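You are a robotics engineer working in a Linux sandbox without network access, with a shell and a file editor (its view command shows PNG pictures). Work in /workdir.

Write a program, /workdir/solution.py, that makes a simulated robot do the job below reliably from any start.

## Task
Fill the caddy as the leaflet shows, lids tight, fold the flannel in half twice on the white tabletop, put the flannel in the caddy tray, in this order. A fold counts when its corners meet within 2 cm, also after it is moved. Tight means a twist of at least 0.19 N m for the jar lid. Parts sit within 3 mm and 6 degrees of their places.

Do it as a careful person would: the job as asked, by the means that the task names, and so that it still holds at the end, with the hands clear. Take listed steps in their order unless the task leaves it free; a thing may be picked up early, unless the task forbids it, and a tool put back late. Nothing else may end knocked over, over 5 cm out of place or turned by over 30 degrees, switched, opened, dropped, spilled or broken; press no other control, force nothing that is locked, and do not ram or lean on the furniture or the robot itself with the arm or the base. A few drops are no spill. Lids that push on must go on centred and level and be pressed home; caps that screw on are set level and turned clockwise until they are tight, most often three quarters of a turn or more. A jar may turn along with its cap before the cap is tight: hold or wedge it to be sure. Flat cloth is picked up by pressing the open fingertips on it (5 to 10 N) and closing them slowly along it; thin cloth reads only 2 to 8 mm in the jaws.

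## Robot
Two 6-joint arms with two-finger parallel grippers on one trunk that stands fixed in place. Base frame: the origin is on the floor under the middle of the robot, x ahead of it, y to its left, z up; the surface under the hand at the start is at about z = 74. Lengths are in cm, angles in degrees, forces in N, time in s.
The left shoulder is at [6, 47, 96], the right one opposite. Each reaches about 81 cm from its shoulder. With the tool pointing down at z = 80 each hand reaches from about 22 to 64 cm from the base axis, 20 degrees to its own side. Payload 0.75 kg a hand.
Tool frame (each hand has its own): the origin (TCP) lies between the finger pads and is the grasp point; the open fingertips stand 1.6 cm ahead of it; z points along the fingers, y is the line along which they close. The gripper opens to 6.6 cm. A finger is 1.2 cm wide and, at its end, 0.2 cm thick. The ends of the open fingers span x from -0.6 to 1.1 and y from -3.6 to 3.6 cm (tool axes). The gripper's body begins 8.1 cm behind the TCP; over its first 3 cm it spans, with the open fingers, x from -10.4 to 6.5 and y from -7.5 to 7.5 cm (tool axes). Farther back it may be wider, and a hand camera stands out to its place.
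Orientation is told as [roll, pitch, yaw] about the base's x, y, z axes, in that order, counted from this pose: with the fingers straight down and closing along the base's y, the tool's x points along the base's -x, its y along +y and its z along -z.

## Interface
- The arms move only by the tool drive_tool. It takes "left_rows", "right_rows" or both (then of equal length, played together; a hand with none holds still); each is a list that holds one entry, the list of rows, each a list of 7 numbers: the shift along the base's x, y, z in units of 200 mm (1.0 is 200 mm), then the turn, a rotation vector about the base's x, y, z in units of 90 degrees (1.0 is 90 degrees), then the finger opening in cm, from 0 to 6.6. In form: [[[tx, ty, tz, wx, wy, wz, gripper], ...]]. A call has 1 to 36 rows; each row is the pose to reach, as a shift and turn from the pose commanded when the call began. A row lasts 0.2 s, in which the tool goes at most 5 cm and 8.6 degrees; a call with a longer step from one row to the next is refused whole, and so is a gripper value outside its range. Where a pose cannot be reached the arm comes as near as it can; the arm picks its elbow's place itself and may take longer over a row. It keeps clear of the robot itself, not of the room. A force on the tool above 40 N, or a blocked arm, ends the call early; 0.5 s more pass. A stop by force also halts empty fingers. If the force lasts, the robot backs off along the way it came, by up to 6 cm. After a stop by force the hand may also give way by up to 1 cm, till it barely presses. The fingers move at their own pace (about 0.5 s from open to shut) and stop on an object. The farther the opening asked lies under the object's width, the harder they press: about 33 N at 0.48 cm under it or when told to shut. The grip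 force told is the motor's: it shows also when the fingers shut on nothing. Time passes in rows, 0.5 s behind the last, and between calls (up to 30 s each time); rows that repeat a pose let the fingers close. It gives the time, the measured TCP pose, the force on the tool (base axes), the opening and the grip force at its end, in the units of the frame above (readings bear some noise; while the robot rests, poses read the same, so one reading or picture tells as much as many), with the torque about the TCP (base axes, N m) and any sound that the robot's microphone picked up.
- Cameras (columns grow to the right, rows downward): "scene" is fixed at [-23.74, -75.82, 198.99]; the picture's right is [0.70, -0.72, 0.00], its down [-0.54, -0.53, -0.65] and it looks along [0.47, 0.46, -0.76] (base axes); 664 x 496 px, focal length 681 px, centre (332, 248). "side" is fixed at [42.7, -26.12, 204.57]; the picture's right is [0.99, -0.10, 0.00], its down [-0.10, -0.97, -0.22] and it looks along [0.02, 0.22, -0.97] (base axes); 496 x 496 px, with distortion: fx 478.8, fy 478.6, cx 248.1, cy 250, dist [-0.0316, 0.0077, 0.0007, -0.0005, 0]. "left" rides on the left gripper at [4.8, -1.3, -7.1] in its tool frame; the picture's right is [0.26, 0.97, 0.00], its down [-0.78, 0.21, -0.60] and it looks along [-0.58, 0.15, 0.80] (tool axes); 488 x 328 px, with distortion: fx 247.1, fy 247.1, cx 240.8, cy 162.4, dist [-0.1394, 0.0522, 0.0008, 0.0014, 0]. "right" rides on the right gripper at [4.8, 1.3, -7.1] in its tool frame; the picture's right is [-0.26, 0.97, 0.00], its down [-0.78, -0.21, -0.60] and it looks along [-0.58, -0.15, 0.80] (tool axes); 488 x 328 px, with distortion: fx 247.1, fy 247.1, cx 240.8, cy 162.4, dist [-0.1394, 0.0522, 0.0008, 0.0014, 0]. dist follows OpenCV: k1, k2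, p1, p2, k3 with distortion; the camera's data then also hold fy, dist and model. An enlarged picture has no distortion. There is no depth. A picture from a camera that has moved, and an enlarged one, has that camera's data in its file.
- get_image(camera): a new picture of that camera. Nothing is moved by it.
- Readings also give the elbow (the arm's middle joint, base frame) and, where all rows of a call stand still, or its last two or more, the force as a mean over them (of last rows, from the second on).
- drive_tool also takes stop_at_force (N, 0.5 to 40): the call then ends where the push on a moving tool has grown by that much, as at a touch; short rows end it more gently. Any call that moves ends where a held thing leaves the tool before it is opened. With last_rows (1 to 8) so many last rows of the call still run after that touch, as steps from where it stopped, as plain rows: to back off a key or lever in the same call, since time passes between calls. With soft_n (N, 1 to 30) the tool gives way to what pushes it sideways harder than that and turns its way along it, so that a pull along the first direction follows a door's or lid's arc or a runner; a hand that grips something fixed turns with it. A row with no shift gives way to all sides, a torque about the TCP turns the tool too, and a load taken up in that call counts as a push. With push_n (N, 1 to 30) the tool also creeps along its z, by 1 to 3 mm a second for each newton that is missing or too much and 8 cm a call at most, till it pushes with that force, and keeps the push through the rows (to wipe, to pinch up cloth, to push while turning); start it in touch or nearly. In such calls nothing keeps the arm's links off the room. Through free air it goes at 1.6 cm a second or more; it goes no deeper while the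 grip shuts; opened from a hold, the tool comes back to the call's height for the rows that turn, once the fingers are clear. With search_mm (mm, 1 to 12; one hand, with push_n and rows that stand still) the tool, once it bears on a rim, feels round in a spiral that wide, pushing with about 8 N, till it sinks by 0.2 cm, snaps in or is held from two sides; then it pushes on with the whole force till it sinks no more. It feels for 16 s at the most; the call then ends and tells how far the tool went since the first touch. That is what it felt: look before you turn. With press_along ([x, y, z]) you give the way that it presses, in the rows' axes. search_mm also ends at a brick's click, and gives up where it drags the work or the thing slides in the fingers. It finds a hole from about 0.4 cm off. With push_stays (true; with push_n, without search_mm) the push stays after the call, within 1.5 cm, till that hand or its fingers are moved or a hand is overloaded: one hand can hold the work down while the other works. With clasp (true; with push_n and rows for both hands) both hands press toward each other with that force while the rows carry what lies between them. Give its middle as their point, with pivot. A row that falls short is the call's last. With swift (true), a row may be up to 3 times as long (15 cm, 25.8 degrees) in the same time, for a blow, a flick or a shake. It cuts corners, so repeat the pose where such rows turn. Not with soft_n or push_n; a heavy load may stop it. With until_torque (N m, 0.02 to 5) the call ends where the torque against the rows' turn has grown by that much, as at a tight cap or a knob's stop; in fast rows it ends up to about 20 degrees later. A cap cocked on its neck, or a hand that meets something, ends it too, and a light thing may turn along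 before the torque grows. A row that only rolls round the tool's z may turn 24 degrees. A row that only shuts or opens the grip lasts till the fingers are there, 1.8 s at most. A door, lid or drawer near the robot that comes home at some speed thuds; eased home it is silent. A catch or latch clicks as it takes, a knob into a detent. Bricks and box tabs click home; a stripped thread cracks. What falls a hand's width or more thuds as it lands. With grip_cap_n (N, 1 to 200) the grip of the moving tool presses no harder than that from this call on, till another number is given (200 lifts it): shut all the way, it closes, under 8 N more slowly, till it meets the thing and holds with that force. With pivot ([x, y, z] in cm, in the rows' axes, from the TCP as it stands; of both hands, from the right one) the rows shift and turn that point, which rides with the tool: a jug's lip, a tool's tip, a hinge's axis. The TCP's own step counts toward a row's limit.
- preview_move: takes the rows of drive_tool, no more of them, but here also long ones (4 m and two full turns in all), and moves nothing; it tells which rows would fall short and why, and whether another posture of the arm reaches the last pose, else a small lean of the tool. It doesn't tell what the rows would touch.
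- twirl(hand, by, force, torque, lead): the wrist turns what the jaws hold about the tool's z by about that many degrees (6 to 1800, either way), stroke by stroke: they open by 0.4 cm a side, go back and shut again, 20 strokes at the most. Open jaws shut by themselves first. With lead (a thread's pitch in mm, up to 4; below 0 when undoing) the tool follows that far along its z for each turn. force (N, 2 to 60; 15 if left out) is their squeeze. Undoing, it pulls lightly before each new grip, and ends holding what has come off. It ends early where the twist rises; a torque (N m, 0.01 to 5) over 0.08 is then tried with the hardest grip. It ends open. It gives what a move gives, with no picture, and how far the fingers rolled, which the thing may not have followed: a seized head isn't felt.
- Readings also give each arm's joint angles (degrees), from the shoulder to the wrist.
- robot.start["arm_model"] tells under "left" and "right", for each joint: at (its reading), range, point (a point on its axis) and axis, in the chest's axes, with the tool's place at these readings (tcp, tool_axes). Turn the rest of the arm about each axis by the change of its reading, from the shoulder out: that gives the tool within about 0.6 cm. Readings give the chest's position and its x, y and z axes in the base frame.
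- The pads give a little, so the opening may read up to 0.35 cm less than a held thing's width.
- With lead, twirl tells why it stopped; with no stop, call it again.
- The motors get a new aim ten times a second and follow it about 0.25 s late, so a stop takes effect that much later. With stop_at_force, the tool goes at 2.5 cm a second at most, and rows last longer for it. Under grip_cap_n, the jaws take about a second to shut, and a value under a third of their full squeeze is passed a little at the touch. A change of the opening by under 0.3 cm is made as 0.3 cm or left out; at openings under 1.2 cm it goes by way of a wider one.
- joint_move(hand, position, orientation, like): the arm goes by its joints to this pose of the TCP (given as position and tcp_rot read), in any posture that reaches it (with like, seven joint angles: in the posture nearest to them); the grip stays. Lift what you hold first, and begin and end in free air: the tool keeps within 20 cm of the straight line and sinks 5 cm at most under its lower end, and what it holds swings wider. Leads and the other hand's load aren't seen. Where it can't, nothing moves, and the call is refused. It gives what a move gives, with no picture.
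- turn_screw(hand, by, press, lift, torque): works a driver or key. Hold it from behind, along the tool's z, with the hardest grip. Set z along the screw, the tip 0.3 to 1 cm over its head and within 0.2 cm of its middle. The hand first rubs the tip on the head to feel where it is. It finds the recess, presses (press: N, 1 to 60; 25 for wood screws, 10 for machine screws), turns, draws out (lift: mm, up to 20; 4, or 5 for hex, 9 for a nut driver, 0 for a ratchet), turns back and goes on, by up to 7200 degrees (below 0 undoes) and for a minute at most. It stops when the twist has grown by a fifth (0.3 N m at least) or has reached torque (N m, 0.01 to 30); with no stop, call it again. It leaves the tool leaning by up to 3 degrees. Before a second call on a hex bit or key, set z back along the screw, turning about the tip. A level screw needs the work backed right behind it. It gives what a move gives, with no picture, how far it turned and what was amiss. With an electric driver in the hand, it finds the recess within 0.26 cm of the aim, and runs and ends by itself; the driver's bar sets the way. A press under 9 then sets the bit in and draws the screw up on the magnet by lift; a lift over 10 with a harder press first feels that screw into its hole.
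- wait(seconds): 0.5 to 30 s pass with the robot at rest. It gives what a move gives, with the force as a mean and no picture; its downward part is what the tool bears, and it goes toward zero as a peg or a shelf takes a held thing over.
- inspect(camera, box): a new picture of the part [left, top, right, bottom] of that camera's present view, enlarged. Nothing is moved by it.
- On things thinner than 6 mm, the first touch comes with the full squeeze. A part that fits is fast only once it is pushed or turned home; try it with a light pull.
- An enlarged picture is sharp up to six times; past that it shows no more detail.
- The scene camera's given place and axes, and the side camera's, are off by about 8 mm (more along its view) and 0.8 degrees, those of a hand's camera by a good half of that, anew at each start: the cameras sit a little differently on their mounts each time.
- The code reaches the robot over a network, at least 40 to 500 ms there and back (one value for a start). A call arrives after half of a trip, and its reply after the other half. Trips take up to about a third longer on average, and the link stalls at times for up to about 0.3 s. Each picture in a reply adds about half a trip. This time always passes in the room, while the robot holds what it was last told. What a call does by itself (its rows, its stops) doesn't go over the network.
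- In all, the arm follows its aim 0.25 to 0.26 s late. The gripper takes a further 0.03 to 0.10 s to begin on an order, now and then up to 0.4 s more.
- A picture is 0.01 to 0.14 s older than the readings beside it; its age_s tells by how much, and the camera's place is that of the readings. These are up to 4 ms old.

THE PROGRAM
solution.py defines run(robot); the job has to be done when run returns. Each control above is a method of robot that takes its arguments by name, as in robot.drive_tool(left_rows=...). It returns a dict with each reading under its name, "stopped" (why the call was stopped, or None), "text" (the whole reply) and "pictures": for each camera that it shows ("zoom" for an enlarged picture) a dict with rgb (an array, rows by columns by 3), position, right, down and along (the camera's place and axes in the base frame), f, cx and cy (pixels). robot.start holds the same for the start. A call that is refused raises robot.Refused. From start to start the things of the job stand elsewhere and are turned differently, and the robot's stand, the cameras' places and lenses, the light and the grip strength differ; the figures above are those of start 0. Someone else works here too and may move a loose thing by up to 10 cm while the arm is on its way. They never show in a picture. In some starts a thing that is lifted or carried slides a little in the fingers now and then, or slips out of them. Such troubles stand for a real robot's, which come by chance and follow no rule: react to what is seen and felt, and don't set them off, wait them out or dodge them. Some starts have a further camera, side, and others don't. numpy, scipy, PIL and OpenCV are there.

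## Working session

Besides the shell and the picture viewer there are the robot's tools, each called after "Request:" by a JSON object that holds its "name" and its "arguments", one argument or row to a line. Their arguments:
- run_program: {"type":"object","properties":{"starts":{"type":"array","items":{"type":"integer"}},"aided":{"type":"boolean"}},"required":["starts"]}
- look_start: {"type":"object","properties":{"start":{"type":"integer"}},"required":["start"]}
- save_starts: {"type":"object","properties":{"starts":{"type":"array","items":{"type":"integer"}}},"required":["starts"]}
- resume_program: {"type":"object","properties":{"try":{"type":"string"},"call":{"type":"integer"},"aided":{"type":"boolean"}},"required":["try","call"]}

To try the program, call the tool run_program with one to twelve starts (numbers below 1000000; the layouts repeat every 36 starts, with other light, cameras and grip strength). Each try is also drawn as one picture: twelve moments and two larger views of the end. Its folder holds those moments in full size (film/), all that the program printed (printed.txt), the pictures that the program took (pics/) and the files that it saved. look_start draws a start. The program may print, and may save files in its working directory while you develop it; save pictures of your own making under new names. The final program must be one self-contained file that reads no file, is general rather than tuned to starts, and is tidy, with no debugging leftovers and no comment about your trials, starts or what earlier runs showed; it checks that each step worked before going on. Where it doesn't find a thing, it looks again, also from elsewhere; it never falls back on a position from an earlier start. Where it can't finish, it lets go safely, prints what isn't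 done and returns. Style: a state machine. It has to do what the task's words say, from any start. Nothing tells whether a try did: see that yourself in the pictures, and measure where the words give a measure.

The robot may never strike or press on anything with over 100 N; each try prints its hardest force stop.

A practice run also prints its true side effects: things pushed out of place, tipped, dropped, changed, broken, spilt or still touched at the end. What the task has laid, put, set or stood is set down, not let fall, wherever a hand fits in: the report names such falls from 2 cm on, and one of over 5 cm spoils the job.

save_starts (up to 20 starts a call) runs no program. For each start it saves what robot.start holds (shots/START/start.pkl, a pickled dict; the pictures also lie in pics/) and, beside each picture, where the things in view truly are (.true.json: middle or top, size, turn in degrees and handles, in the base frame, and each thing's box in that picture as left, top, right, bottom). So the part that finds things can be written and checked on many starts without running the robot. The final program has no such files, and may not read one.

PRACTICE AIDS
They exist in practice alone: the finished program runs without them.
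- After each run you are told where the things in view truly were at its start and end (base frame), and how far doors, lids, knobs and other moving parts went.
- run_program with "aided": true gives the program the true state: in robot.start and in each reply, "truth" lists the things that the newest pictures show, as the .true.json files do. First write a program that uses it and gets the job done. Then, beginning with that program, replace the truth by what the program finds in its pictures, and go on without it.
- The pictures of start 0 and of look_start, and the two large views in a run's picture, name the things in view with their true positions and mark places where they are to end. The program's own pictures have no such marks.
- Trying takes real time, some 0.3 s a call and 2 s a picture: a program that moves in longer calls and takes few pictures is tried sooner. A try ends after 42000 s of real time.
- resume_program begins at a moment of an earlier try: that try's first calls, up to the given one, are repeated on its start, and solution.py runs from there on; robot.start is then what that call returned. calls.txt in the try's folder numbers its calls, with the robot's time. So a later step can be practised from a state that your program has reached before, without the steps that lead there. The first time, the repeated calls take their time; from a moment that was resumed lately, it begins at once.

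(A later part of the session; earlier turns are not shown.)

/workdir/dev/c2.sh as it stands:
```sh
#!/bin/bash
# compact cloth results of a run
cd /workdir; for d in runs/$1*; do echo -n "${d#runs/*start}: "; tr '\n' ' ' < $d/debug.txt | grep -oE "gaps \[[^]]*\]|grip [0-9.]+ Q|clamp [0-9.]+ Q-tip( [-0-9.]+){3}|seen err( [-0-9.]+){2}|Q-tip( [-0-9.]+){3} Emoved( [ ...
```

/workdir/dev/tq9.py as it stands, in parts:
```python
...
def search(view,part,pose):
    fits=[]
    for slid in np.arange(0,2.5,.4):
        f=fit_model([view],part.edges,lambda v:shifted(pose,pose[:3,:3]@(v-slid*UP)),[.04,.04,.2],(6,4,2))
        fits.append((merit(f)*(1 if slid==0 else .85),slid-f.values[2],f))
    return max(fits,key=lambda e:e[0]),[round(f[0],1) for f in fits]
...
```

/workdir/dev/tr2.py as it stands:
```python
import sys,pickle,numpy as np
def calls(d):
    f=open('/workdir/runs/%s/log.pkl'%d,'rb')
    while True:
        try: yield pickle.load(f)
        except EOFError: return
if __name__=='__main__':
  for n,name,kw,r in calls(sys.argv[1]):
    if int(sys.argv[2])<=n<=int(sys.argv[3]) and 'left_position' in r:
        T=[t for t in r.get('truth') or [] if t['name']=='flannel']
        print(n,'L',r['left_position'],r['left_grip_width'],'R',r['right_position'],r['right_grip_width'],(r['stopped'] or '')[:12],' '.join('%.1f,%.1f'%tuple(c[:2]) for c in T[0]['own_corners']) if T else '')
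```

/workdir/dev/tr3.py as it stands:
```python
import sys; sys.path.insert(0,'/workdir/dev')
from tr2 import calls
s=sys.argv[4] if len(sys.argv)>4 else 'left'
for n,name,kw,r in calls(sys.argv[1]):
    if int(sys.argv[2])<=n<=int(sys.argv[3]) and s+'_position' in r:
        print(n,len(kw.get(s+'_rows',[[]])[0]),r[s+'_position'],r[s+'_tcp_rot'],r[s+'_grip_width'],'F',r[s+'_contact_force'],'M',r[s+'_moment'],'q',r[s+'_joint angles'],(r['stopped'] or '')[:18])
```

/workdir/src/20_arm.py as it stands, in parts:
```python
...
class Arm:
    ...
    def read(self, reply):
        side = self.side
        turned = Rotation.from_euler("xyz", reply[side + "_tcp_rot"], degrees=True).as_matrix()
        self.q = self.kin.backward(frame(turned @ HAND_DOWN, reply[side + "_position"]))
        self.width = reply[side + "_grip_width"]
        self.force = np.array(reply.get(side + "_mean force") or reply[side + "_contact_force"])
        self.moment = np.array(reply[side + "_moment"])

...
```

```bash
cd /workdir; dev/c2.sh 162; grep -h "CORNER\|INSETS" runs/162_*/debug.txt | grep -oE "CORNER \[[^]]*\]|INSETS.*" | tr '\n' ' ' | sed 's/INSETS \([0-9.]*\) \([0-9.]*\)/I \1 \2\n/g; s/CORNER//g'
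```

```text
10033: TROUBLE 419|TROUBLE 426|TROUBLE 433|TROUBLE 440|TROUBLE 447|TROUBLE 454|
10034: gaps [0.4 1. ]|grip 0.27 Q|clamp 0.23 Q-tip -2.8 -1.5 2.2|seen err 0.2 0.7|Q-tip 0.2 -2.2 2.6 Emoved 1.0 0.8|end 1.35 Q-E 0.3 1.0 0.5|scoop 0.34|true 9.1 9.9 10.1 10.1|TRAY [-1. -0.] (-1, 0, 0) UNCURL -30.0 |tray 1.08|
10035: TROUBLE 256|TROUBLE 326|gaps [0.3 0.6]|grip 0.26 Q|clamp 0.26 Q-tip -3.0 -1.1 2.6|seen err 0.7 -0.0|Q-tip -0.6 -1.1 2.7 Emoved 1.0 0.8|end 1.32 Q-E 0.0 1.0 0.5|scoop 0.38|true 8.8 9.3 9.9 9.9|TRAY [ 1. -0.] (-1, 0, 0) UNCURL -30.0 |tray 1.31|
10036: gaps [0.3 0.5]|grip 0.00 Q|TROUBLE 533|gaps [0.2 0.5]|grip 0.00 Q|TROUBLE 566|gaps [0.2 0.3]|grip 0.34 Q|clamp 0.27 Q-tip -2.9 -1.1 2.4|seen err 0.4 -0.2|Q-tip -0.1 -1.0 2.7 Emoved 1.0 0.8|end 1.97 Q-E -0.9 0.9 1.0|scoop 0.42|true 7.6 10.1 10.1 10.4|TRAY [-1. 0.] (-1, 0, 0) UNCURL -30.0 |tray 3.27|
10037: gaps [0.2 0.5]|grip 0.22 Q|clamp 0.22 Q-tip -3.5 -1.6 2.2|seen err 0.6 1.0|Q-tip -0.4 -2.2 2.8 Emoved 1.1 1.5|end 0.95 Q-E -0.6 0.3 0.2|scoop 0.42|true 8.0 9.8 10.1 10.5|TRAY [-1. -0.] (-1, 0, 0) UNCURL -30.0 |tray 1.79|
10038: TROUBLE 57|gaps [0.3 0.6]|grip 0.24 Q|clamp 0.24 Q-tip -3.6 -1.5 2.9|seen err 0.4 0.4|Q-tip -0.2 -1.4 3.6 Emoved 0.5 0.3|end 1.63 Q-E 0.6 1.2 0.4|scoop 0.36|true 9.7 10.4 10.6 10.4|TRAY [-1. 0.] (-1, 0, 0) UNCURL -30.0 |tray 1.77|
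10039: TROUBLE 244|TROUBLE 274|TROUBLE 304|TROUBLE 334|TROUBLE 364|TROUBLE 394|
10040: TROUBLE 98|TROUBLE 178|TROUBLE 258|TROUBLE 337|TROUBLE 402|TROUBLE 482|
10041: TROUBLE 416|gaps [0.3 0.7]|grip 0.25 Q|clamp 0.22 Q-tip -2.6 -0.9 2.4|seen err -0.2 -0.1|Q-tip 0.2 -1.2 2.9 Emoved 1.3 1.6|end 3.20 Q-E -2.1 -0.5 1.2|scoop 0.40|true 6.3 7.9 9.9 10.5|TRAY [ 1. -0.] (-1, 0, 0) UNCURL -30.0 |tray 1.84|
10042: gaps [0.2 0.8]|grip 0.26 Q|clamp 0.26 Q-tip -2.6 -1.2 2.3|seen err 0.3 -0.4|Q-tip -0.2 -1.6 2.3 Emoved 1.0 0.9|end 1.41 Q-E -0.2 0.8 0.4|scoop 0.50|AGAIN|true 9.1 10.1 11.0 10.8|TRAY [1. 0.] (-1, 0, 0) UNCURL -22.0 |tray 1.35|
10043: gaps [0.2 0.5]|grip 0.23 Q|clamp 0.27 Q-tip -2.9 -1.2 2.1|seen err 0.4 0.2|Q-tip -0.1 -1.2 2.7 Emoved 0.9 0.6|end 1.61 Q-E -0.2 1.1 0.4|scoop 0.46|true 8.8 9.7 10.5 10.5|TRAY [-1. -0.] (-1, 0, 0) UNCURL -30.0 |tray 1.51|
10044: gaps [0.5 1. ]|grip 0.26 Q|clamp 0.24 Q-tip -2.6 -0.9 2.3|seen err 0.3 -0.3|Q-tip 0.2 -1.3 2.7 Emoved 0.9 0.7|end 1.18 Q-E 0.5 0.8 0.4|scoop 0.35|true 9.0 9.8 10.0 9.8|TRAY [-1. -0.] (-1, 0, 0) UNCURL -30.0 |tray 2.68|
 [2.57 2.49]  [2.62 1.5 ] I 11.28 1.9
  [3.07 3.8 ]  [2.69 2.46]  [2.69 1.8 ] I 12.51 2.2
  [3.64 4.02]  [2.99 2.98]  [3.13 1.07] I 12.3 1.47
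  [3.16 3.66]  [2.75 2.43]  [2.76 1.65] I 12.44 2.05
  [3.35 3.64]  [3.23 2.01]  [3.25 1.52] I 12.34 1.92
  [3.9  4.86]  [3.28 4.07]  [2.97 2.85] I 13.51 2.4
  [3.11 3.55]  [2.66 2.26]  [2.58 1.76] I 12.25 2.16
  [3.14 3.79]  [2.86 2.44]  [2.76 1.78] I 12.71 2.18
  [2.6  2.39]  [2.63 1.57] I 11.33 1.97
 
```

```bash
cd /workdir && grep -n "pick right brush" -A22 runs/162_start10033/debug.txt | cut -c1-220; echo; head -c 3500 runs/162_start10040/debug.txt | cut -c1-200
```

```text
190:pick right brush [1.41 0.   1.16 2.63] fit [-0.01  0.02 -0.12] 0.8 69
191-gripped 1.49 0.05 [-0.08 -0.04 -0.06]
192-hold brush 1.49 [-0.01 -0.02 -0.18  0.17  0.45] [0.11 0.04 0.09 0.59 1.36] 0.96 25
193-hold brush 1.49 [-0.05  0.04  0.02 -0.09  0.3 ] [0.11 0.04 0.09 0.58 1.38] 0.96 26
194-caddy_view 0.93 166 [ 41.83 -31.91 -66.07] [0.04 0.02 0.17]
195-hold brush 1.49 [ 0.02 -0.02 -0.03  0.15  0.3 ] [0.12 0.04 0.24 0.62 1.73] 0.73 19
196-SLID brush 2.5 3.19 3.92 3.92
197-low [-0.05  0.1   0.01  0.01 -0.01 -0.11] [0.03 0.03 0.08 0.26 0.28 0.23] 0.89 73
198-touch brush 0.03 0.02 [ 0.05 -0.01 -0.43] [2.2 0.9 4. ] 2.0
199-enter brush 0.03 0.09 [ 0.03 -0.03 -0.71] [1.1 0.8 5. ]
200-down -0.18 -0.2 [-0.08 -0.05 -0.38] [ 0.5 -0.4  3. ]
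201-low [-0.03  0.11  0.    0.05 -0.04 -0.1 ] [0.03 0.04 0.07 0.25 0.24 0.18] 0.91 107
202-seated brush [ 0.02 -0.02 -0.  ] [-0.24 -0.1 ] [0.18 0.15 0.4  1.78 1.73] 0.15 9
203-
204-TROUBLE 419 secure the brush does not sit right [(array([ 29.98,  42.01, 102.45]), 3.22), (array([ 36.84, -38.27,  87.96]), 6.6)]
205-TRUE ring brush [ 5.25 -6.17  6.6 ] [38.6, -38.8, 80.6] 22 [76.0, 85.2]
206-low [-0.04  0.11 -0.    0.04 -0.03 -0.14] [0.03 0.04 0.07 0.25 0.24 0.18] 0.92 107
207-seated brush [ 0.04 -0.03  0.  ] [-0.21 -0.03] [0.19 0.15 0.4  1.77 1.75] 0.17 10
208-
209-TROUBLE 426 secure the brush does not sit right [(array([ 29.97,  42.01, 102.45]), 3.22), (array([ 36.98, -38.29,  88.05]), 6.6)]
210-TRUE ring brush [ 5.25 -6.17  6.6 ] [38.6, -38.8, 80.6] 22 [76.0, 85.2]
211-low [-0.05  0.11  0.01  0.07 -0.04 -0.14] [0.03 0.04 0.07 0.25 0.24 0.18] 0.93 113
212-seated brush [ 0.03 -0.03 -0.01] [-0.23 -0.04] [0.18 0.14 0.4  1.75 1.75] 0.24 14

caddy_view 0.93 153 [ 39.17 -29.66  12.49] [0.06 0.04 0.38]
calib right [ 30.87 -33.85 102.01] 9.0 0.94 203
misfit [0.28] [ 38.41 -27.78  12.04]
calib right [ 37.37 -40.17  93.97] 9.0 0.89 161
misfit [0.85 0.86] [ 39.1  -28.03  10.64]
calib right [ 44.28 -27.04 102.58] 5.0 1.0 225
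misfit [0.67 0.67 0.4 ] [ 39.25 -27.88  10.79]
calib right [ 33.74 -32.05  94.62] 5.0 0.96 203
misfit [0.81 0.64 0.66 0.9 ] [ 39.37 -27.89  10.71]
calib right [ 38.86 -36.04  89.12] 5.0 0.96 221
misfit [0.88 0.61 0.95 1.13 0.74] [ 39.37 -27.88  10.44]
calib right [ 50.9  -32.   101.27] 5.0 0.91 164
misfit [1.06 0.61 1.04 1.23 0.75 1.05] [ 39.36 -27.89  10.49]
calib right [ 38.75 -22.2   92.66] 5.0 0.99 298
misfit [1.25 0.77 1.13 1.4  0.74 0.86 1.98] [ 39.35 -27.9   10.56]
calib right [ 30.91 -30.53  93.53] 5.0 0.97 140
misfit [1.3  0.75 1.16 1.45 0.84 0.83 1.93 1.25] [ 39.35 -27.9   10.54]
misfit [1.3  0.75 1.16 1.45 0.84 0.83 1.93 1.25] [ 39.35 -27.9   10.54]
misfit [1.3  0.75 1.16 1.45 0.84 0.83 1.93 1.25] [ 39.36 -27.9   10.54]
calib left [38.89 -8.83 90.9 ] 9.0 0.75 241
misfit [1.34 0.82 1.11 1.51 0.83 0.8  1.89 1.27 0.28] [ 39.49 -28.15  10.17]
calib left [ 21.33 -16.49 104.11] 9.0 0.93 202
misfit [1.4  0.93 1.04 1.58 0.83 0.78 1.85 1.31 0.61 0.61] [ 39.53 -28.22  10.13]
calib left [ 21.97 -16.44  97.43] 5.0 0.95 179
misfit [1.46 1.02 0.99 1.65 0.83 0.76 1.82 1.33 0.58 0.52 0.5 ] [ 39.5  -28.18  10.27]
calib left [ 28.68 -20.39  90.95] 5.0 0.94 354
misfit [1.53 1.14 0.93 1.73 0.85 0.74 1.8  1.38 0.72 0.51 0.95 1.16] [ 39.46 -28.12  10.46]
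calib left [ 39.92 -14.46  89.76] 5.0 0.87 285
misfit [1.53 1.14 0.93 1.73 0.85 0.74 1.8  1.38 0.86 0.59 1.08 1.36 0.68] [ 39.45 -28.11  10.47]
calib left [39.13 -0.53 96.27] 5.0 0.85 169
misfit [1.57 1.21 0.9  1.78 0.86 0.73 1.79 1.4  1.11 1.13 1.43 2.35 1.02 1.78] [ 39.53 -28.25  10.28]
calib left [40.64 -7.04 96.33] 5.0 0.91 192
misfit [1.57 1.2  0.9  1.77 0.86 0.73 1.79 1.4  1.09 1.22 1.49 2.49 1.1  1.5  0.81] [ 39.53 -28.26  10.27]
calib left [ 39.07  11.98 104.78] 5.0 0.87 167
misfit [1.69 1.41 0.82 1.91 0.91 0.71 1.77 1.48 1.55 1.38 1.88 3.02 1.18 1.45 1.2  2.4 ] [ 39.54 -28.3   10.32]
misfit [1.69 1.41 0.82 1.91 0.91 0.71 1.77 1.48 1.55 1.38 1.88 3.02 1.18 1.45 1.2  2.4 ] [ 39.54 -28.3   10.32]
misfit [1.69 1.41 0.82 1.91 0.91 0.71 1.77 1.48 1.55 1.38 1.88 3.02 1.18 1.45 1.2  2.4 ] [ 39.54 -28.3   10.32]
survey right 27 -5 {'cap': 4.8}
survey right 42 -5 {'cap': 4.8}
survey left 27 18 {'cap': 6.9, 'jar': 8.6, 'sieve': 4.8, 'lid': 8.1, 'bottle': 6.6, 'loupe': 5.8, 'brush': 8.9}
survey left 30 42 {'cap': 6.9, 'jar': 8.6, 'sieve': 7.4, 'lid': 8.6, 'bottle': 6.6, 'loupe': 5.8, 'brush': 8.9}
survey left 41 36 {'cap': 6.9, 'jar': 8.6, 'sieve': 7.4, 'lid': 8.6, 'bottle': 7.9, 'loupe': 7.2, 'brush': 8.9}
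survey left 53 33 {'cap': 6.9, 'jar': 8.6, 'sieve': 7.4, 'lid': 8.6, 'bottle': 7.9, 'loupe': 7.2, 'brush': 8.9}
UNDER jar 6.06
pick left jar [ 1.8   0.   -0.61 -1.16] fit [-0.05  0.    0.12] 0.64 117
gripped 4.95 0.02 [-0.04  0.1  -0.1 ]
hold jar 4.93 [ 0.02 -0.02  0.04 -0.04  0.55] [0.02 0.02 0.03 0.41 0.24] 0.48 68
hold jar 4.93 [-0.07  0.03  0.28  0.05  0.71] [0.02 0.01 0.03 0.37 0.29] 0.58 85
set_down 0.06 [ 1.5 -5.6 13.4]
pick right jar [1.8  0.   1.16 0.26] fit [ 0.04 -0.02 -0.25] 0.77 134
gripped 5.08 0.03 [ 0.03 -0.01 -0.13]
hold jar 5.08 [-0.05 -0.02 -0.11  0.42  0.15] [0.01 0.01 0.02 0.3  0.24] 0.65 94
hold jar 5.08 [ 0.04  0.01 -0.24  0.19 -0.32] [0.01 0.01 0.02 0.31 0.21] 0.58 81
caddy_view 0.96 26 [ 38.77 -2
```

```bash
cd /workdir && cat src/40_eyes.py src/55_scout.py; for d in runs/162_* runs/161_*; do echo -n "${d#*start} "; grep misfit $d/debug.txt | tail -1 | python3 -c "
import sys,re,numpy as np
v=np.array(re.search(r'\[([^\]]*)',sys.stdin.read())[1].split(),float); print(v.mean().round(2),v.max(),end=' | ')"; done
```

```text
# ---------------------------------------------------------------- cameras and calibration

# Sections of a finger from its tip backward: z, lowest and highest x, thickness along y (tool axes).
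FINGER = np.array([(1.6, -0.6, 0.62, 0.25), (-3.2, -1.0, 1.65, 2.4), (-4.3, -1.5, 2.2, 3.4), (-6.4, -1.5, 2.2, 4.2)])


def finger_points(width):
    """Corners of the fingers' convex pieces, in the tool frame."""
    return [np.array([(x, side * (width / 2 + y), z) for z, low, high, thick in FINGER[k:k + 2]
                      for x in (low, high) for y in (0, thick)])
            for side in (-1, 1) for k in range(len(FINGER) - 1)]


Sighting = namedtuple("Sighting", "arm q view relative weight")


class Eyes:
    """Takes pictures, and keeps arms, cameras and caddy in one common frame."""

    ARM_SPREAD = np.array([1.2, 0.5, 0.5, 2.5, 2.5, 2.5, 0.35, 0.35, 0.4, 0.35, 0.35, 0.35])

    def __init__(self, rig):
        self.rig = rig
        pictures = rig.robot.start["pictures"]
        self.arms = {arm.side: arm for arm in rig.arms}
        self.lenses = {name: View(picture, given_pose(picture), np.ones(3)) for name, picture in pictures.items()}
        self.white = {name: white_of(picture["rgb"]) for name, picture in pictures.items()}
        self.fixed = {name: given_pose(pictures[name]) for name in pictures if name not in self.arms}
        self.errors = np.zeros(24)
        self.sightings = []
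        self.caddy = None

    def camera_pose(self, camera):
        arm = self.arms.get(camera)
        return arm.pose @ arm.mount if arm else self.fixed[camera]

    def look(self, camera, at=None, radius=0.0):
        """A new picture; given a point and a radius, enlarged to show that ball."""
        box = None if at is None else self.box(camera, at, radius)
        if box:
            picture = self.rig.robot.inspect(camera=camera, box=box)["pictures"]["zoom"]
        else:
            picture = self.rig.robot.get_image(camera=camera)["pictures"][camera]
        arm = self.arms.get(camera)
        if arm:
            arm.q = arm.kin.backward(given_pose(picture) @ inverse(arm.given_mount))
        view = View(picture, self.camera_pose(camera), self.white[camera])
        if arm:
            for finger in finger_points(arm.width):
                view.hide(carry(arm.pose, finger))
        return view

    def box(self, camera, at, radius):
        lens = self.lenses[camera]
        local = carry(inverse(self.camera_pose(camera)), at)
        half = max(lens.focal[0] * radius / max(local[2], 1.0), lens.size[1] / 12)
        if half > 0.45 * lens.size[1]:
            return None
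        middle = np.clip(lens.image_of(local), half, lens.size - half)
        return [int(v) for v in (*(middle - half), *(middle + half))]

    def note(self, arm, q, view, doubt):
        """Keep what a picture of the caddy, taken at these joint angles, tells about the arm."""
        view.pose = arm.pose_at(q) @ arm.mount
        fit = sight_caddy(view, self.caddy, doubt)
        dbg('calib', arm.side, arm.pose_at(q)[:3, 3], doubt, fit.support, fit.count)  #dbg
        if fit.support > 0.6 and fit.count > 60:
            noise = np.linalg.inv(fit.information + 1e-2 * np.eye(6)) + np.diag([0.02] * 3 + [0.04] * 3) ** 2
            self.sightings.append(Sighting(arm, q, view, inverse(view.pose) @ fit.pose,
                                           np.linalg.cholesky(np.linalg.inv(noise)).T))
            self.adjust()

    def count(self, arm):
        return sum(seen.arm is arm for seen in self.sightings)

    def drop_odd(self):
        """Leave out the sightings that are at odds with the others, and return them."""
        misfits = length(self.residuals(np.concatenate([self.errors, table_values(self.caddy)])))
        odd = [self.sightings.pop(k) for k in np.flatnonzero(misfits > 5.0)[::-1]]
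        self.adjust()
        return odd

    def reconcile(self):
        """An odd picture may have been fitted to a wrong edge: fit it anew from where the others put the caddy."""
        for seen in self.drop_odd():
            self.note(seen.arm, seen.q, seen.view, 0.0)
        self.drop_odd()

    def residuals(self, values):
        result = []
        for seen in self.sightings:
            arm = seen.arm
            errors = values[:12] if arm is self.rig.left else values[12:24]
            camera = arm.kin.forward(seen.q + np.radians(errors[:6])) @ arm.given_mount @ nudge(errors[6:])
            off = inverse(camera @ seen.relative) @ table_pose(*values[24:])
            result.append(seen.weight @ np.append(off[:3, 3], np.degrees(cv2.Rodrigues(off[:3, :3])[0])))
        return np.reshape(result, (-1, 6))

    def adjust(self):
        """Fit joint zeros, camera mounts and the caddy's stand to all sightings."""
        first = np.concatenate([self.errors, table_values(self.caddy)])
        middle = np.where(np.arange(len(first)) < 24, 0.0, first)
        spread = np.concatenate([self.ARM_SPREAD, self.ARM_SPREAD, [3.0, 3.0, 6.0]])

        def cost(values):
            off = self.residuals(values)
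            off = off / (1 + (length(off)[:, None] / 4) ** 2) ** 0.25
            return np.append(off, (values - middle) / spread)

        values = least_squares(cost, first, x_scale=spread, max_nfev=12).x
        self.errors, self.caddy = values[:24], table_pose(*values[24:])
        for arm, errors in zip(self.rig.arms, self.errors.reshape(2, 12)):
            arm.zero, arm.mount = np.radians(errors[:6]), arm.given_mount @ nudge(errors[6:])
        dbg('misfit', length(self.residuals(values)), values[24:])  #dbg


def aim_camera(arm, rotation, target, distance, ahead=0.25):
    """The hand's pose at which its camera sees the target ahead of the fingertips."""
    sight = rotation @ arm.mount[:3, :3] @ unit(np.array([0.0, -ahead, 1.0]))
    return frame(rotation, target - distance * sight - rotation @ arm.mount[:3, 3])


def calibration_poses(arm, caddy, count):
    """Poses that show the caddy to the hand's camera and differ as much as can be."""
    target, poses = carry(caddy, [0.0, -3.0, 2.0]), []
    outward = arm.bearing(target)
    near = arm.side == "right"
    for yaw in np.radians(np.arange(-100, 101, 20)) + outward:
        for lean in np.radians([0, 15, 30] if near else [0, 15, 30, 45]):
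            for way in np.radians([-120, -60, 0, 60, 120] if lean else [0]) + outward:
                for distance in (22, 28, 36) if near else range(30, 65, 5):
                    pose = aim_camera(arm, hand_rotation(yaw, lean, way), target, distance)
                    x, y, z = pose[:3, 3] - TABLE_Z * UP
                    q = arm.joints_for(pose)
                    if (arm.reaches(pose, 40) and 15 < z < 32 and 20 < x < 44 + 0.3 * z and abs(q[3]) < 0.8
                            and abs(q[5]) < 2.2 and pose[2, 0] > -0.2):
                        poses.append((q * [0.5, 1, 1, 2, 2, 1], pose))
    joints = np.array([q for q, _ in poses])
    chosen = [int(length(joints - joints.mean(0)).argmin())]
    while len(chosen) < count:
        chosen.append(int(length(joints[:, None] - joints[chosen]).min(1).argmax()))
    return [poses[k][1] for k in chosen[:1] + sorted(chosen[1:], key=lambda k: joints[k, 5])]
# ---------------------------------------------------------------- looking for things

class Scout:
    """Moves the cameras about to calibrate the arms and to find caddy and parts."""

    TRAVEL_Z = TABLE_Z + 14.5

    def __init__(self, rig, eyes, bench):
        self.rig, self.eyes, self.bench = rig, eyes, bench

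    def travel(self, arm, goal, level=TRAVEL_Z, grip=None, pace=4.0):
        """Go to a pose, passing over the things with the TCP no lower than that level."""
        ends = [arm.drawn_in(shifted(pose, max(level - pose[2, 3], 0) * UP)) for pose in (arm.pose, goal)]
        goals = ends[:1] * bool(arm.place[2] < level - 0.5) + ends[1:] + [goal] * bool(goal[2, 3] < level)
        self.rig.move(arm, *goals, pace=pace, grip=grip)

    def park(self, arm):
        """Take a hand out of the other one's way."""
        place = np.array([30.0, 42.0, 102.0] if arm is self.rig.left else [28.0, -50.0, 102.0])
        if length(arm.place - place) > 3 and arm.place[1] * np.sign(place[1]) < 32:
            self.travel(arm, frame(hand_rotation(arm.bearing(place)), place), pace=4.5)

    def hover(self, arm, x, y, height):
        """Bring the camera as near above a point of the table as the arm gets; False if it cannot."""
        yaw = math.radians(-15 if arm is self.rig.left else 15)
        target = np.array([x, y, TABLE_Z])
        for lean in np.radians([0, 10, 20, 30, 40]):
            pose = aim_camera(arm, hand_rotation(yaw, lean, arm.bearing(target)), target, height + 8.0, 0.36)
            if arm.reaches(pose, 36) and self.bench.room_gap(pose) > 0:
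                if abs(y) < 25 or y * arm.kin.shoulder[1] < 0:
                    self.park(self.rig.other(arm))
                self.travel(arm, pose, pace=4.5)
                return True
        return False

    def overlook(self, arm, x, y, height=28.0):
        return self.eyes.look(arm.side) if self.hover(arm, x, y, height) else None

    def update(self, view, best):
        """Enter the parts that the picture shows better than best ({part: merit}) tells."""
        for part in PARTS:
            fit = None if part in self.bench.seated else self.bench.detect(view, part)
            if fit and merit(fit) > best.get(part, 0):
                best[part] = merit(fit)
                self.bench.put(part, fit.pose[:3, 3])

    def survey(self, wanted=PARTS):
        """Look over the table until the wanted parts are found, and chart it anew."""
        left, right = self.rig.arms
        self.bench.sharpness[:] = 0
        best = {}
        lookouts = [(right, 27, -5), (right, 42, -5), (left, 27, 18), (left, 30, 42), (left, 41, 36), (left, 53, 33),
                    (left, 50, 50), (left, 36, 54), (left, 24, 34), (left, 48, 18), (left, 60, 42), (right, 28, -25),
                    (right, 54, -15)]
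        for count, (arm, x, y) in enumerate(lookouts):
            if count >= 6 and all(part in best for part in wanted):
                break
            view = self.overlook(arm, x, y)
            if view:
                self.bench.chart(view)
                self.update(view, best)
                dbg('survey', arm.side, x, y, {p.name: round(m, 1) for p, m in best.items()})  #dbg
        missing = [part.name for part in wanted if part not in best]
        if missing:
            raise Trouble("not found: " + ", ".join(missing))

    def locate(self, arm, part):
        """Look from above where the part was last seen; failing that, everywhere."""
        best = {}
        view = self.overlook(arm, *self.bench.loose[part][:2], 20.0) if part in self.bench.loose else None
        if view:
            self.update(view, best)
        if part not in best:
            self.survey([part])

    def caddy_view(self, view, guess, least=35):
        """Take the caddy's stand from a picture, if that many of its edges pin it down near the guess."""
        last, self.eyes.caddy = self.eyes.caddy, guess
        self.bench.hide_parts(view)
        fit = sight_caddy(view, guess, 4.0)
        dbg('caddy_view', fit.support, fit.count, table_values(fit.pose), fit.spread[[0, 1, 5]])  #dbg
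        seen = (fit.support > 0.6 and fit.count > least and fit.spread[:2].max() < 0.6
                and angle_between(fit.pose[:3, 2], UP) < 7)
        self.eyes.caddy = table_pose(*table_values(fit.pose)) if seen else last
        return seen

    def caddy_unmoved(self, view):
        self.bench.hide_parts(view)
        fit = sight_caddy(view, self.eyes.caddy, 1.0)
        dbg('unmoved', fit.support, fit.count, fit.pose[:3, 3] - self.eyes.caddy[:3, 3])  #dbg
        return fit.support > 0.7 and fit.count > 12 and length(fit.pose[:2, 3] - self.eyes.caddy[:2, 3]) < 2.0

    def find_caddy(self, look=None, least=90, aside=0.0):
        """Search for the caddy anywhere on the right hand's side of the table, aiming that far to its right."""
        arm, last = self.rig.right, self.eyes.caddy
        near = [] if last is None else [tuple(last[:2, 3])]
        for x, y in near + [(42, -28), (50, -22), (36, -36), (52, -36), (34, -18)]:
            if self.hover(arm, x, y - aside, 32.0):
                view = look() if look else self.eyes.look(arm.side)
                if self.caddy_view(view, search_caddy(view, last), least):
                    return
        raise Trouble("the caddy is not in sight")

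    def calibrate(self):
        """Show the caddy to each hand's camera from many sides, and fit the arms to the pictures."""
        self.eyes.sightings = []
        self.find_caddy()
        for arm in (self.rig.right, self.rig.left):
            self.park(self.rig.other(arm))
            for pose in calibration_poses(arm, self.eyes.caddy, 8):
                self.rig.move(arm, pose, pace=4.5)
                radius, doubt = (26.0, 9.0) if self.eyes.count(arm) < 2 else (21.0, 5.0)
                view = self.eyes.look(arm.side, carry(self.eyes.caddy, 2 * UP), radius)
                self.eyes.note(arm, arm.q.copy(), view, doubt)
            self.eyes.reconcile()
            if self.eyes.count(arm) < 6 or self.eyes.count(self.rig.right) < 6:
                raise Trouble("the pictures of the caddy do not agree")
10033 1.42 3.68 | 10034 1.19 1.89 | 10035 0.98 1.64 | 10036 1.44 2.25 | 10037 1.5 2.58 | 10038 1.82 2.77 | 10039 1.39 2.27 | 10040 1.55 3.02 | 10041 1.93 2.97 | 10042 1.36 2.84 | 10043 1.52 3.42 | 10044 1.47 2.68 | 10021 1.39 2.94 | 10022 2.24 3.6 | 10023 2.19 3.93 | 10024 1.26 1.79 | 10025 1.53 2.69 | 10026 1.15 2.02 | 10027 1.39 2.93 | 10028 1.56 3.27 | 10029 1.53 3.09 | 10030 1.35 2.39 | 10031 1.55 3.52 | 10032 1.83 4.18 | 
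```

```bash
cd /workdir && sed -n 56,80p runs/162_start10040/debug.txt | cut -c1-160; ls runs/162_start10040 | head -30 | tr '\n' ' '; cat dev/replay.py; cat dev/calib0.py
```

```text
caddy_view 0.94 63 [ 39.58 -28.24  10.44] [0.11 0.07 0.43]
hold jar 5.08 [-0.    0.01 -0.   -0.11 -0.02] [0.02 0.02 0.03 0.48 0.42] 0.32 45
caddy_view 0.94 62 [ 39.53 -28.27  10.31] [0.14 0.07 0.7 ]
hold jar 5.08 [-0.01  0.01 -0.02 -0.04 -0.21] [0.01 0.01 0.03 0.36 0.3 ] 0.4 55
caddy_view 0.99 76 [ 39.58 -28.29  10.27] [0.14 0.12 0.89]
hold jar 5.08 [ 0.01 -0.01 -0.01  0.1   0.02] [0.02 0.02 0.02 0.42 0.32] 0.42 59
caddy_view 0.98 47 [ 39.51 -28.23  10.6 ] [0.14 0.2  0.83]
hold jar 5.08 [ 0.01  0.   -0.01  0.04  0.13] [0.02 0.02 0.02 0.45 0.35] 0.41 57
caddy_view 1.0 47 [ 39.45 -28.33   9.92] [0.12 0.06 0.44]
hold jar 5.08 [-0.02 -0.    0.01 -0.19 -0.28] [0.01 0.01 0.03 0.33 0.23] 0.51 72
caddy_view 0.98 90 [ 39.66 -28.37  10.38] [0.16 0.34 0.45]

TROUBLE 98 seat the caddy is not in sight [(array([ 30.25,  42.34, 102.41]), 6.6), (array([ 26.16, -18.22, 105.48]), 5.08)]
TRUE soaking jar [-11.28  12.04  30.2 ] [26.1, -18.5, 104.2] 1 [101.4, 107.0]
hold jar 5.08 [-0.04 -0.    0.25 -0.26  0.6 ] [0.01 0.01 0.02 0.29 0.23] 0.72 104
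set_down 0.09 [ -3.6 -11.   10.9]
survey right 27 -5 {'jar': 9.7, 'cap': 5.0}
survey right 42 -5 {'jar': 9.7, 'cap': 5.0}
survey left 27 18 {'jar': 10.9, 'cap': 6.7, 'sieve': 5.1, 'lid': 8.1, 'bottle': 6.9, 'loupe': 5.6, 'brush': 9.0}
survey left 30 42 {'jar': 10.9, 'cap': 6.7, 'sieve': 7.7, 'lid': 8.5, 'bottle': 6.9, 'loupe': 5.7, 'brush': 9.0}
survey left 41 36 {'jar': 10.9, 'cap': 6.7, 'sieve': 7.7, 'lid': 8.5, 'bottle': 8.2, 'loupe': 7.1, 'brush': 9.0}
survey left 53 33 {'jar': 10.9, 'cap': 6.7, 'sieve': 7.7, 'lid': 8.5, 'bottle': 8.2, 'loupe': 7.1, 'brush': 9.0}
pick right jar [1.8  0.   1.16 0.26] fit [ 0.05 -0.04 -0.23] 0.72 126
gripped 5.08 0.14 [-0.08  0.11 -0.06]
hold jar 5.08 [-0.06 -0.04 -0.07  0.22  0.33] [0.01 0.01 0.02 0.29 0.22] 0.67 97
001_pick_jar.jpg 001_pick_jar.pk 002_hold_jar.jpg 002_hold_jar.pk 003_hold_jar.jpg 003_hold_jar.pk 004_pick_jar.jpg 004_pick_jar.pk 005_hold_jar.jpg 005_hold_jar.pk 006_hold_jar.jpg 006_hold_jar.pk 007_hold_jar.jpg 007_hold_jar.pk 008_hold_jar.jpg 008_hold_jar.pk 009_hold_jar.jpg 009_hold_jar.pk 010_hold_jar.jpg 010_hold_jar.pk 011_hold_jar.jpg 011_hold_jar.pk 012_hold_jar.jpg 012_hold_jar.pk 013_trouble_.jpg 013_trouble_.pk 014_trouble_.jpg 014_trouble_.pk 015_trouble_.jpg 015_trouble_.pk import sys,json,glob,pickle,numpy as np,cv2,os
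sys.path.insert(0,'/workdir/dev')
from tr2 import calls
os.makedirs('/tmp/rp',exist_ok=True); os.chdir('/tmp/rp')
G={}
exec(open('/workdir/solution.py').read(),G)
class Refused(Exception): pass
class Replay:
    Refused=Refused
    def __init__(s,run):
        s.run=run; s.log=list(calls(run)); s.n=0
        fs=sorted((f for f in glob.glob('/workdir/runs/%s/pics/*.png'%run) if not os.path.basename(f).startswith('000')),key=lambda f:int(os.path.basename(f).split('_')[0]))
        s.files=dict(zip([(n,c) for n,_,_,r in s.log[1:] for c in r.get('pictures',{})],fs))
        s.start=s.get(0)
    def get(s,n):
        _,name,kw,r=s.log[n]
        for c,p in r.get('pictures',{}).items():
            f=s.files.get((n,c),'/workdir/runs/%s/pics/000_%s.png'%(s.run,c))
            if os.path.exists(f): p['rgb']=cv2.imread(f)[:,:,::-1]
        return r
    def __getattr__(s,name):
        def call(**kw):
            s.n+=1
            assert s.log[s.n][1]==name,(s.n,name,s.log[s.n][1])
            return s.get(s.n)
        return call
def cached_calibration(robot,rig,eyes,scout):
    key='/workdir/cache/c2_'+'_'.join(str(v) for v in robot.start['left_position']+robot.start['right_position'])
    if _os.path.exists(key):
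        eyes.errors,eyes.caddy=_pk.load(open(key,'rb'))
        for arm,errors in zip(rig.arms,eyes.errors.reshape(2,12)): arm.zero,arm.mount=np.radians(errors[:6]),arm.given_mount@nudge(errors[6:])
    else:
        for k in range(3):
            try: scout.calibrate(); break
            except Trouble as e: dbg('TROUBLE',e)
        _pk.dump((eyes.errors,eyes.caddy),open(key,'wb'))
def counter():
    f='/workdir/cache/count'; import fcntl
    with open(f,'a+') as h:
        fcntl.flock(h,fcntl.LOCK_EX); h.seek(0); n=len(h.read()); h.write('x')
    return n
def resumed_job(raw,run):
    robot=Logged(raw); now=robot.start; robot.start=_pk.load(open('/workdir/runs/%s/log.pkl'%run,'rb'))[3]
    for c,p in robot.start['pictures'].items():
        f='/workdir/runs/%s/pics/000_%s.png'%(run,c)
        p['rgb']=cv2.imread(f)[:,:,::-1] if _os.path.exists(f) else _pk.load(open('/workdir/shots/%s/start.pkl'%run.split('start')[1],'rb'))['pictures'][c]['rgb']
    job=Job(robot); cached_calibration(robot,job.rig,job.eyes,job.scout); job.calibrated=True
    for a in job.rig.arms: a.read(now); a.lag=a.slack(a.q)[0]; a.grip=min(a.width,6.6)
    return robot,job
```

```bash
cd /workdir && grep -l "left the tool" runs/*/debug.txt | while read f; do grep -B2 -A1 "TROUBLE.*left the tool" $f | grep -E "TROUBLE|TRUE" | sed 's/; the commanded pose is now the measured one//; s/array//g; s/stopped in//; s/the held thing left the tool//' | cut -c1-170 | sed "s#^#${f:5:14} #"; done; python3 dev/tr3.py 162_start10039 238 245 right
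```

```text
083_start3/deb TROUBLE 313 hand_over  row 16 (left hand):  [(([28.05,  8.12, 90.34]), 0.0), (([ 37.57, -40.26,  89.16]), 6.6)]
083_start3/deb TRUE eye loupe [-28.03  32.75   2.2 ] [28.8, 11.8, 76.2] 0 [74.0, 78.4]
145_start3603/ TROUBLE 177 seat  row 21 (right hand):  [(([ 30.2 ,  42.21, 102.43]), 6.61), (([ 31.51, -35.26,  89.03]), 0.0)]
145_start3603/ TRUE jar lid [-13.34  -2.62   0.7 ] [28.5, -26.5, 74.7] 180 [74.0, 75.5]
162_start10035 TROUBLE 256 hand_over  row 3 (left hand):  [(([52.53, 37.45, 83.37]), 1.46), (([ 28.28, -50.13, 102.47]), 6.58)]
162_start10035 TRUE silver wash bottle [-16.9 -68.8   4.5] [52.2, 37.5, 78.5] 2 [74.0, 83.1]
162_start10039 TROUBLE 244 seat  row 5 (right hand):  [(([ 30.2 ,  42.12, 102.33]), 4.81), (([26.71,  1.35, 90.78]), 0.0)]
162_start10039 TRUE silver wash bottle [ 35.24  15.06 -72.4 ] [34.7, 12.0, 1.6] 90 [-0.2, 3.5]
238 3 [26.64, 1.78, 79.94] [-1.4, -1.1, 67.4] 4.77 F [6.0, 15.8, -4.3] M [-0.22, -0.02, 0.03] q [67.6, 45.4, 0.0, 70.2, -1.5, 63.4, 0.9] 
239 3 [26.63, 1.67, 79.97] [-1.4, -0.8, 67.4] 4.77 F [1.6, 4.2, -6.3] M [0.12, -0.13, 0.02] q [67.5, 45.3, 0.0, 70.2, -1.5, 63.7, 0.8] 
240 4 [26.68, 1.67, 80.17] [-1.1, -0.7, 67.0] 3.08 F [2.3, 4.2, 0.4] M [-0.04, -0.08, 0.03] q [67.4, 45.3, 0.0, 69.9, -1.2, 64.2, 0.9] 
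241 2 [26.66, 1.7, 80.2] [-1.0, -0.7, 67.0] 2.95 F [0.9, 2.3, 0.3] M [0.2, 0.02, -0.03] q [67.4, 45.2, 0.0, 69.9, -1.1, 64.2, 0.8] 
242 3 [26.68, 1.62, 82.42] [-1.0, -0.2, 67.0] 2.95 F [1.2, 1.8, -6.6] M [0.27, 0.0, 0.01] q [67.4, 43.5, 0.0, 68.7, -1.1, 67.7, 0.8] 
244 23 [26.76, 1.71, 90.56] [-1.1, -0.4, 66.8] 0.0 F [2.9, 5.7, 1.9] M [-0.21, 0.03, 0.02] q [67.4, 38.4, 0.0, 61.7, -1.1, 79.6, 0.7] stopped in row 5 (
```

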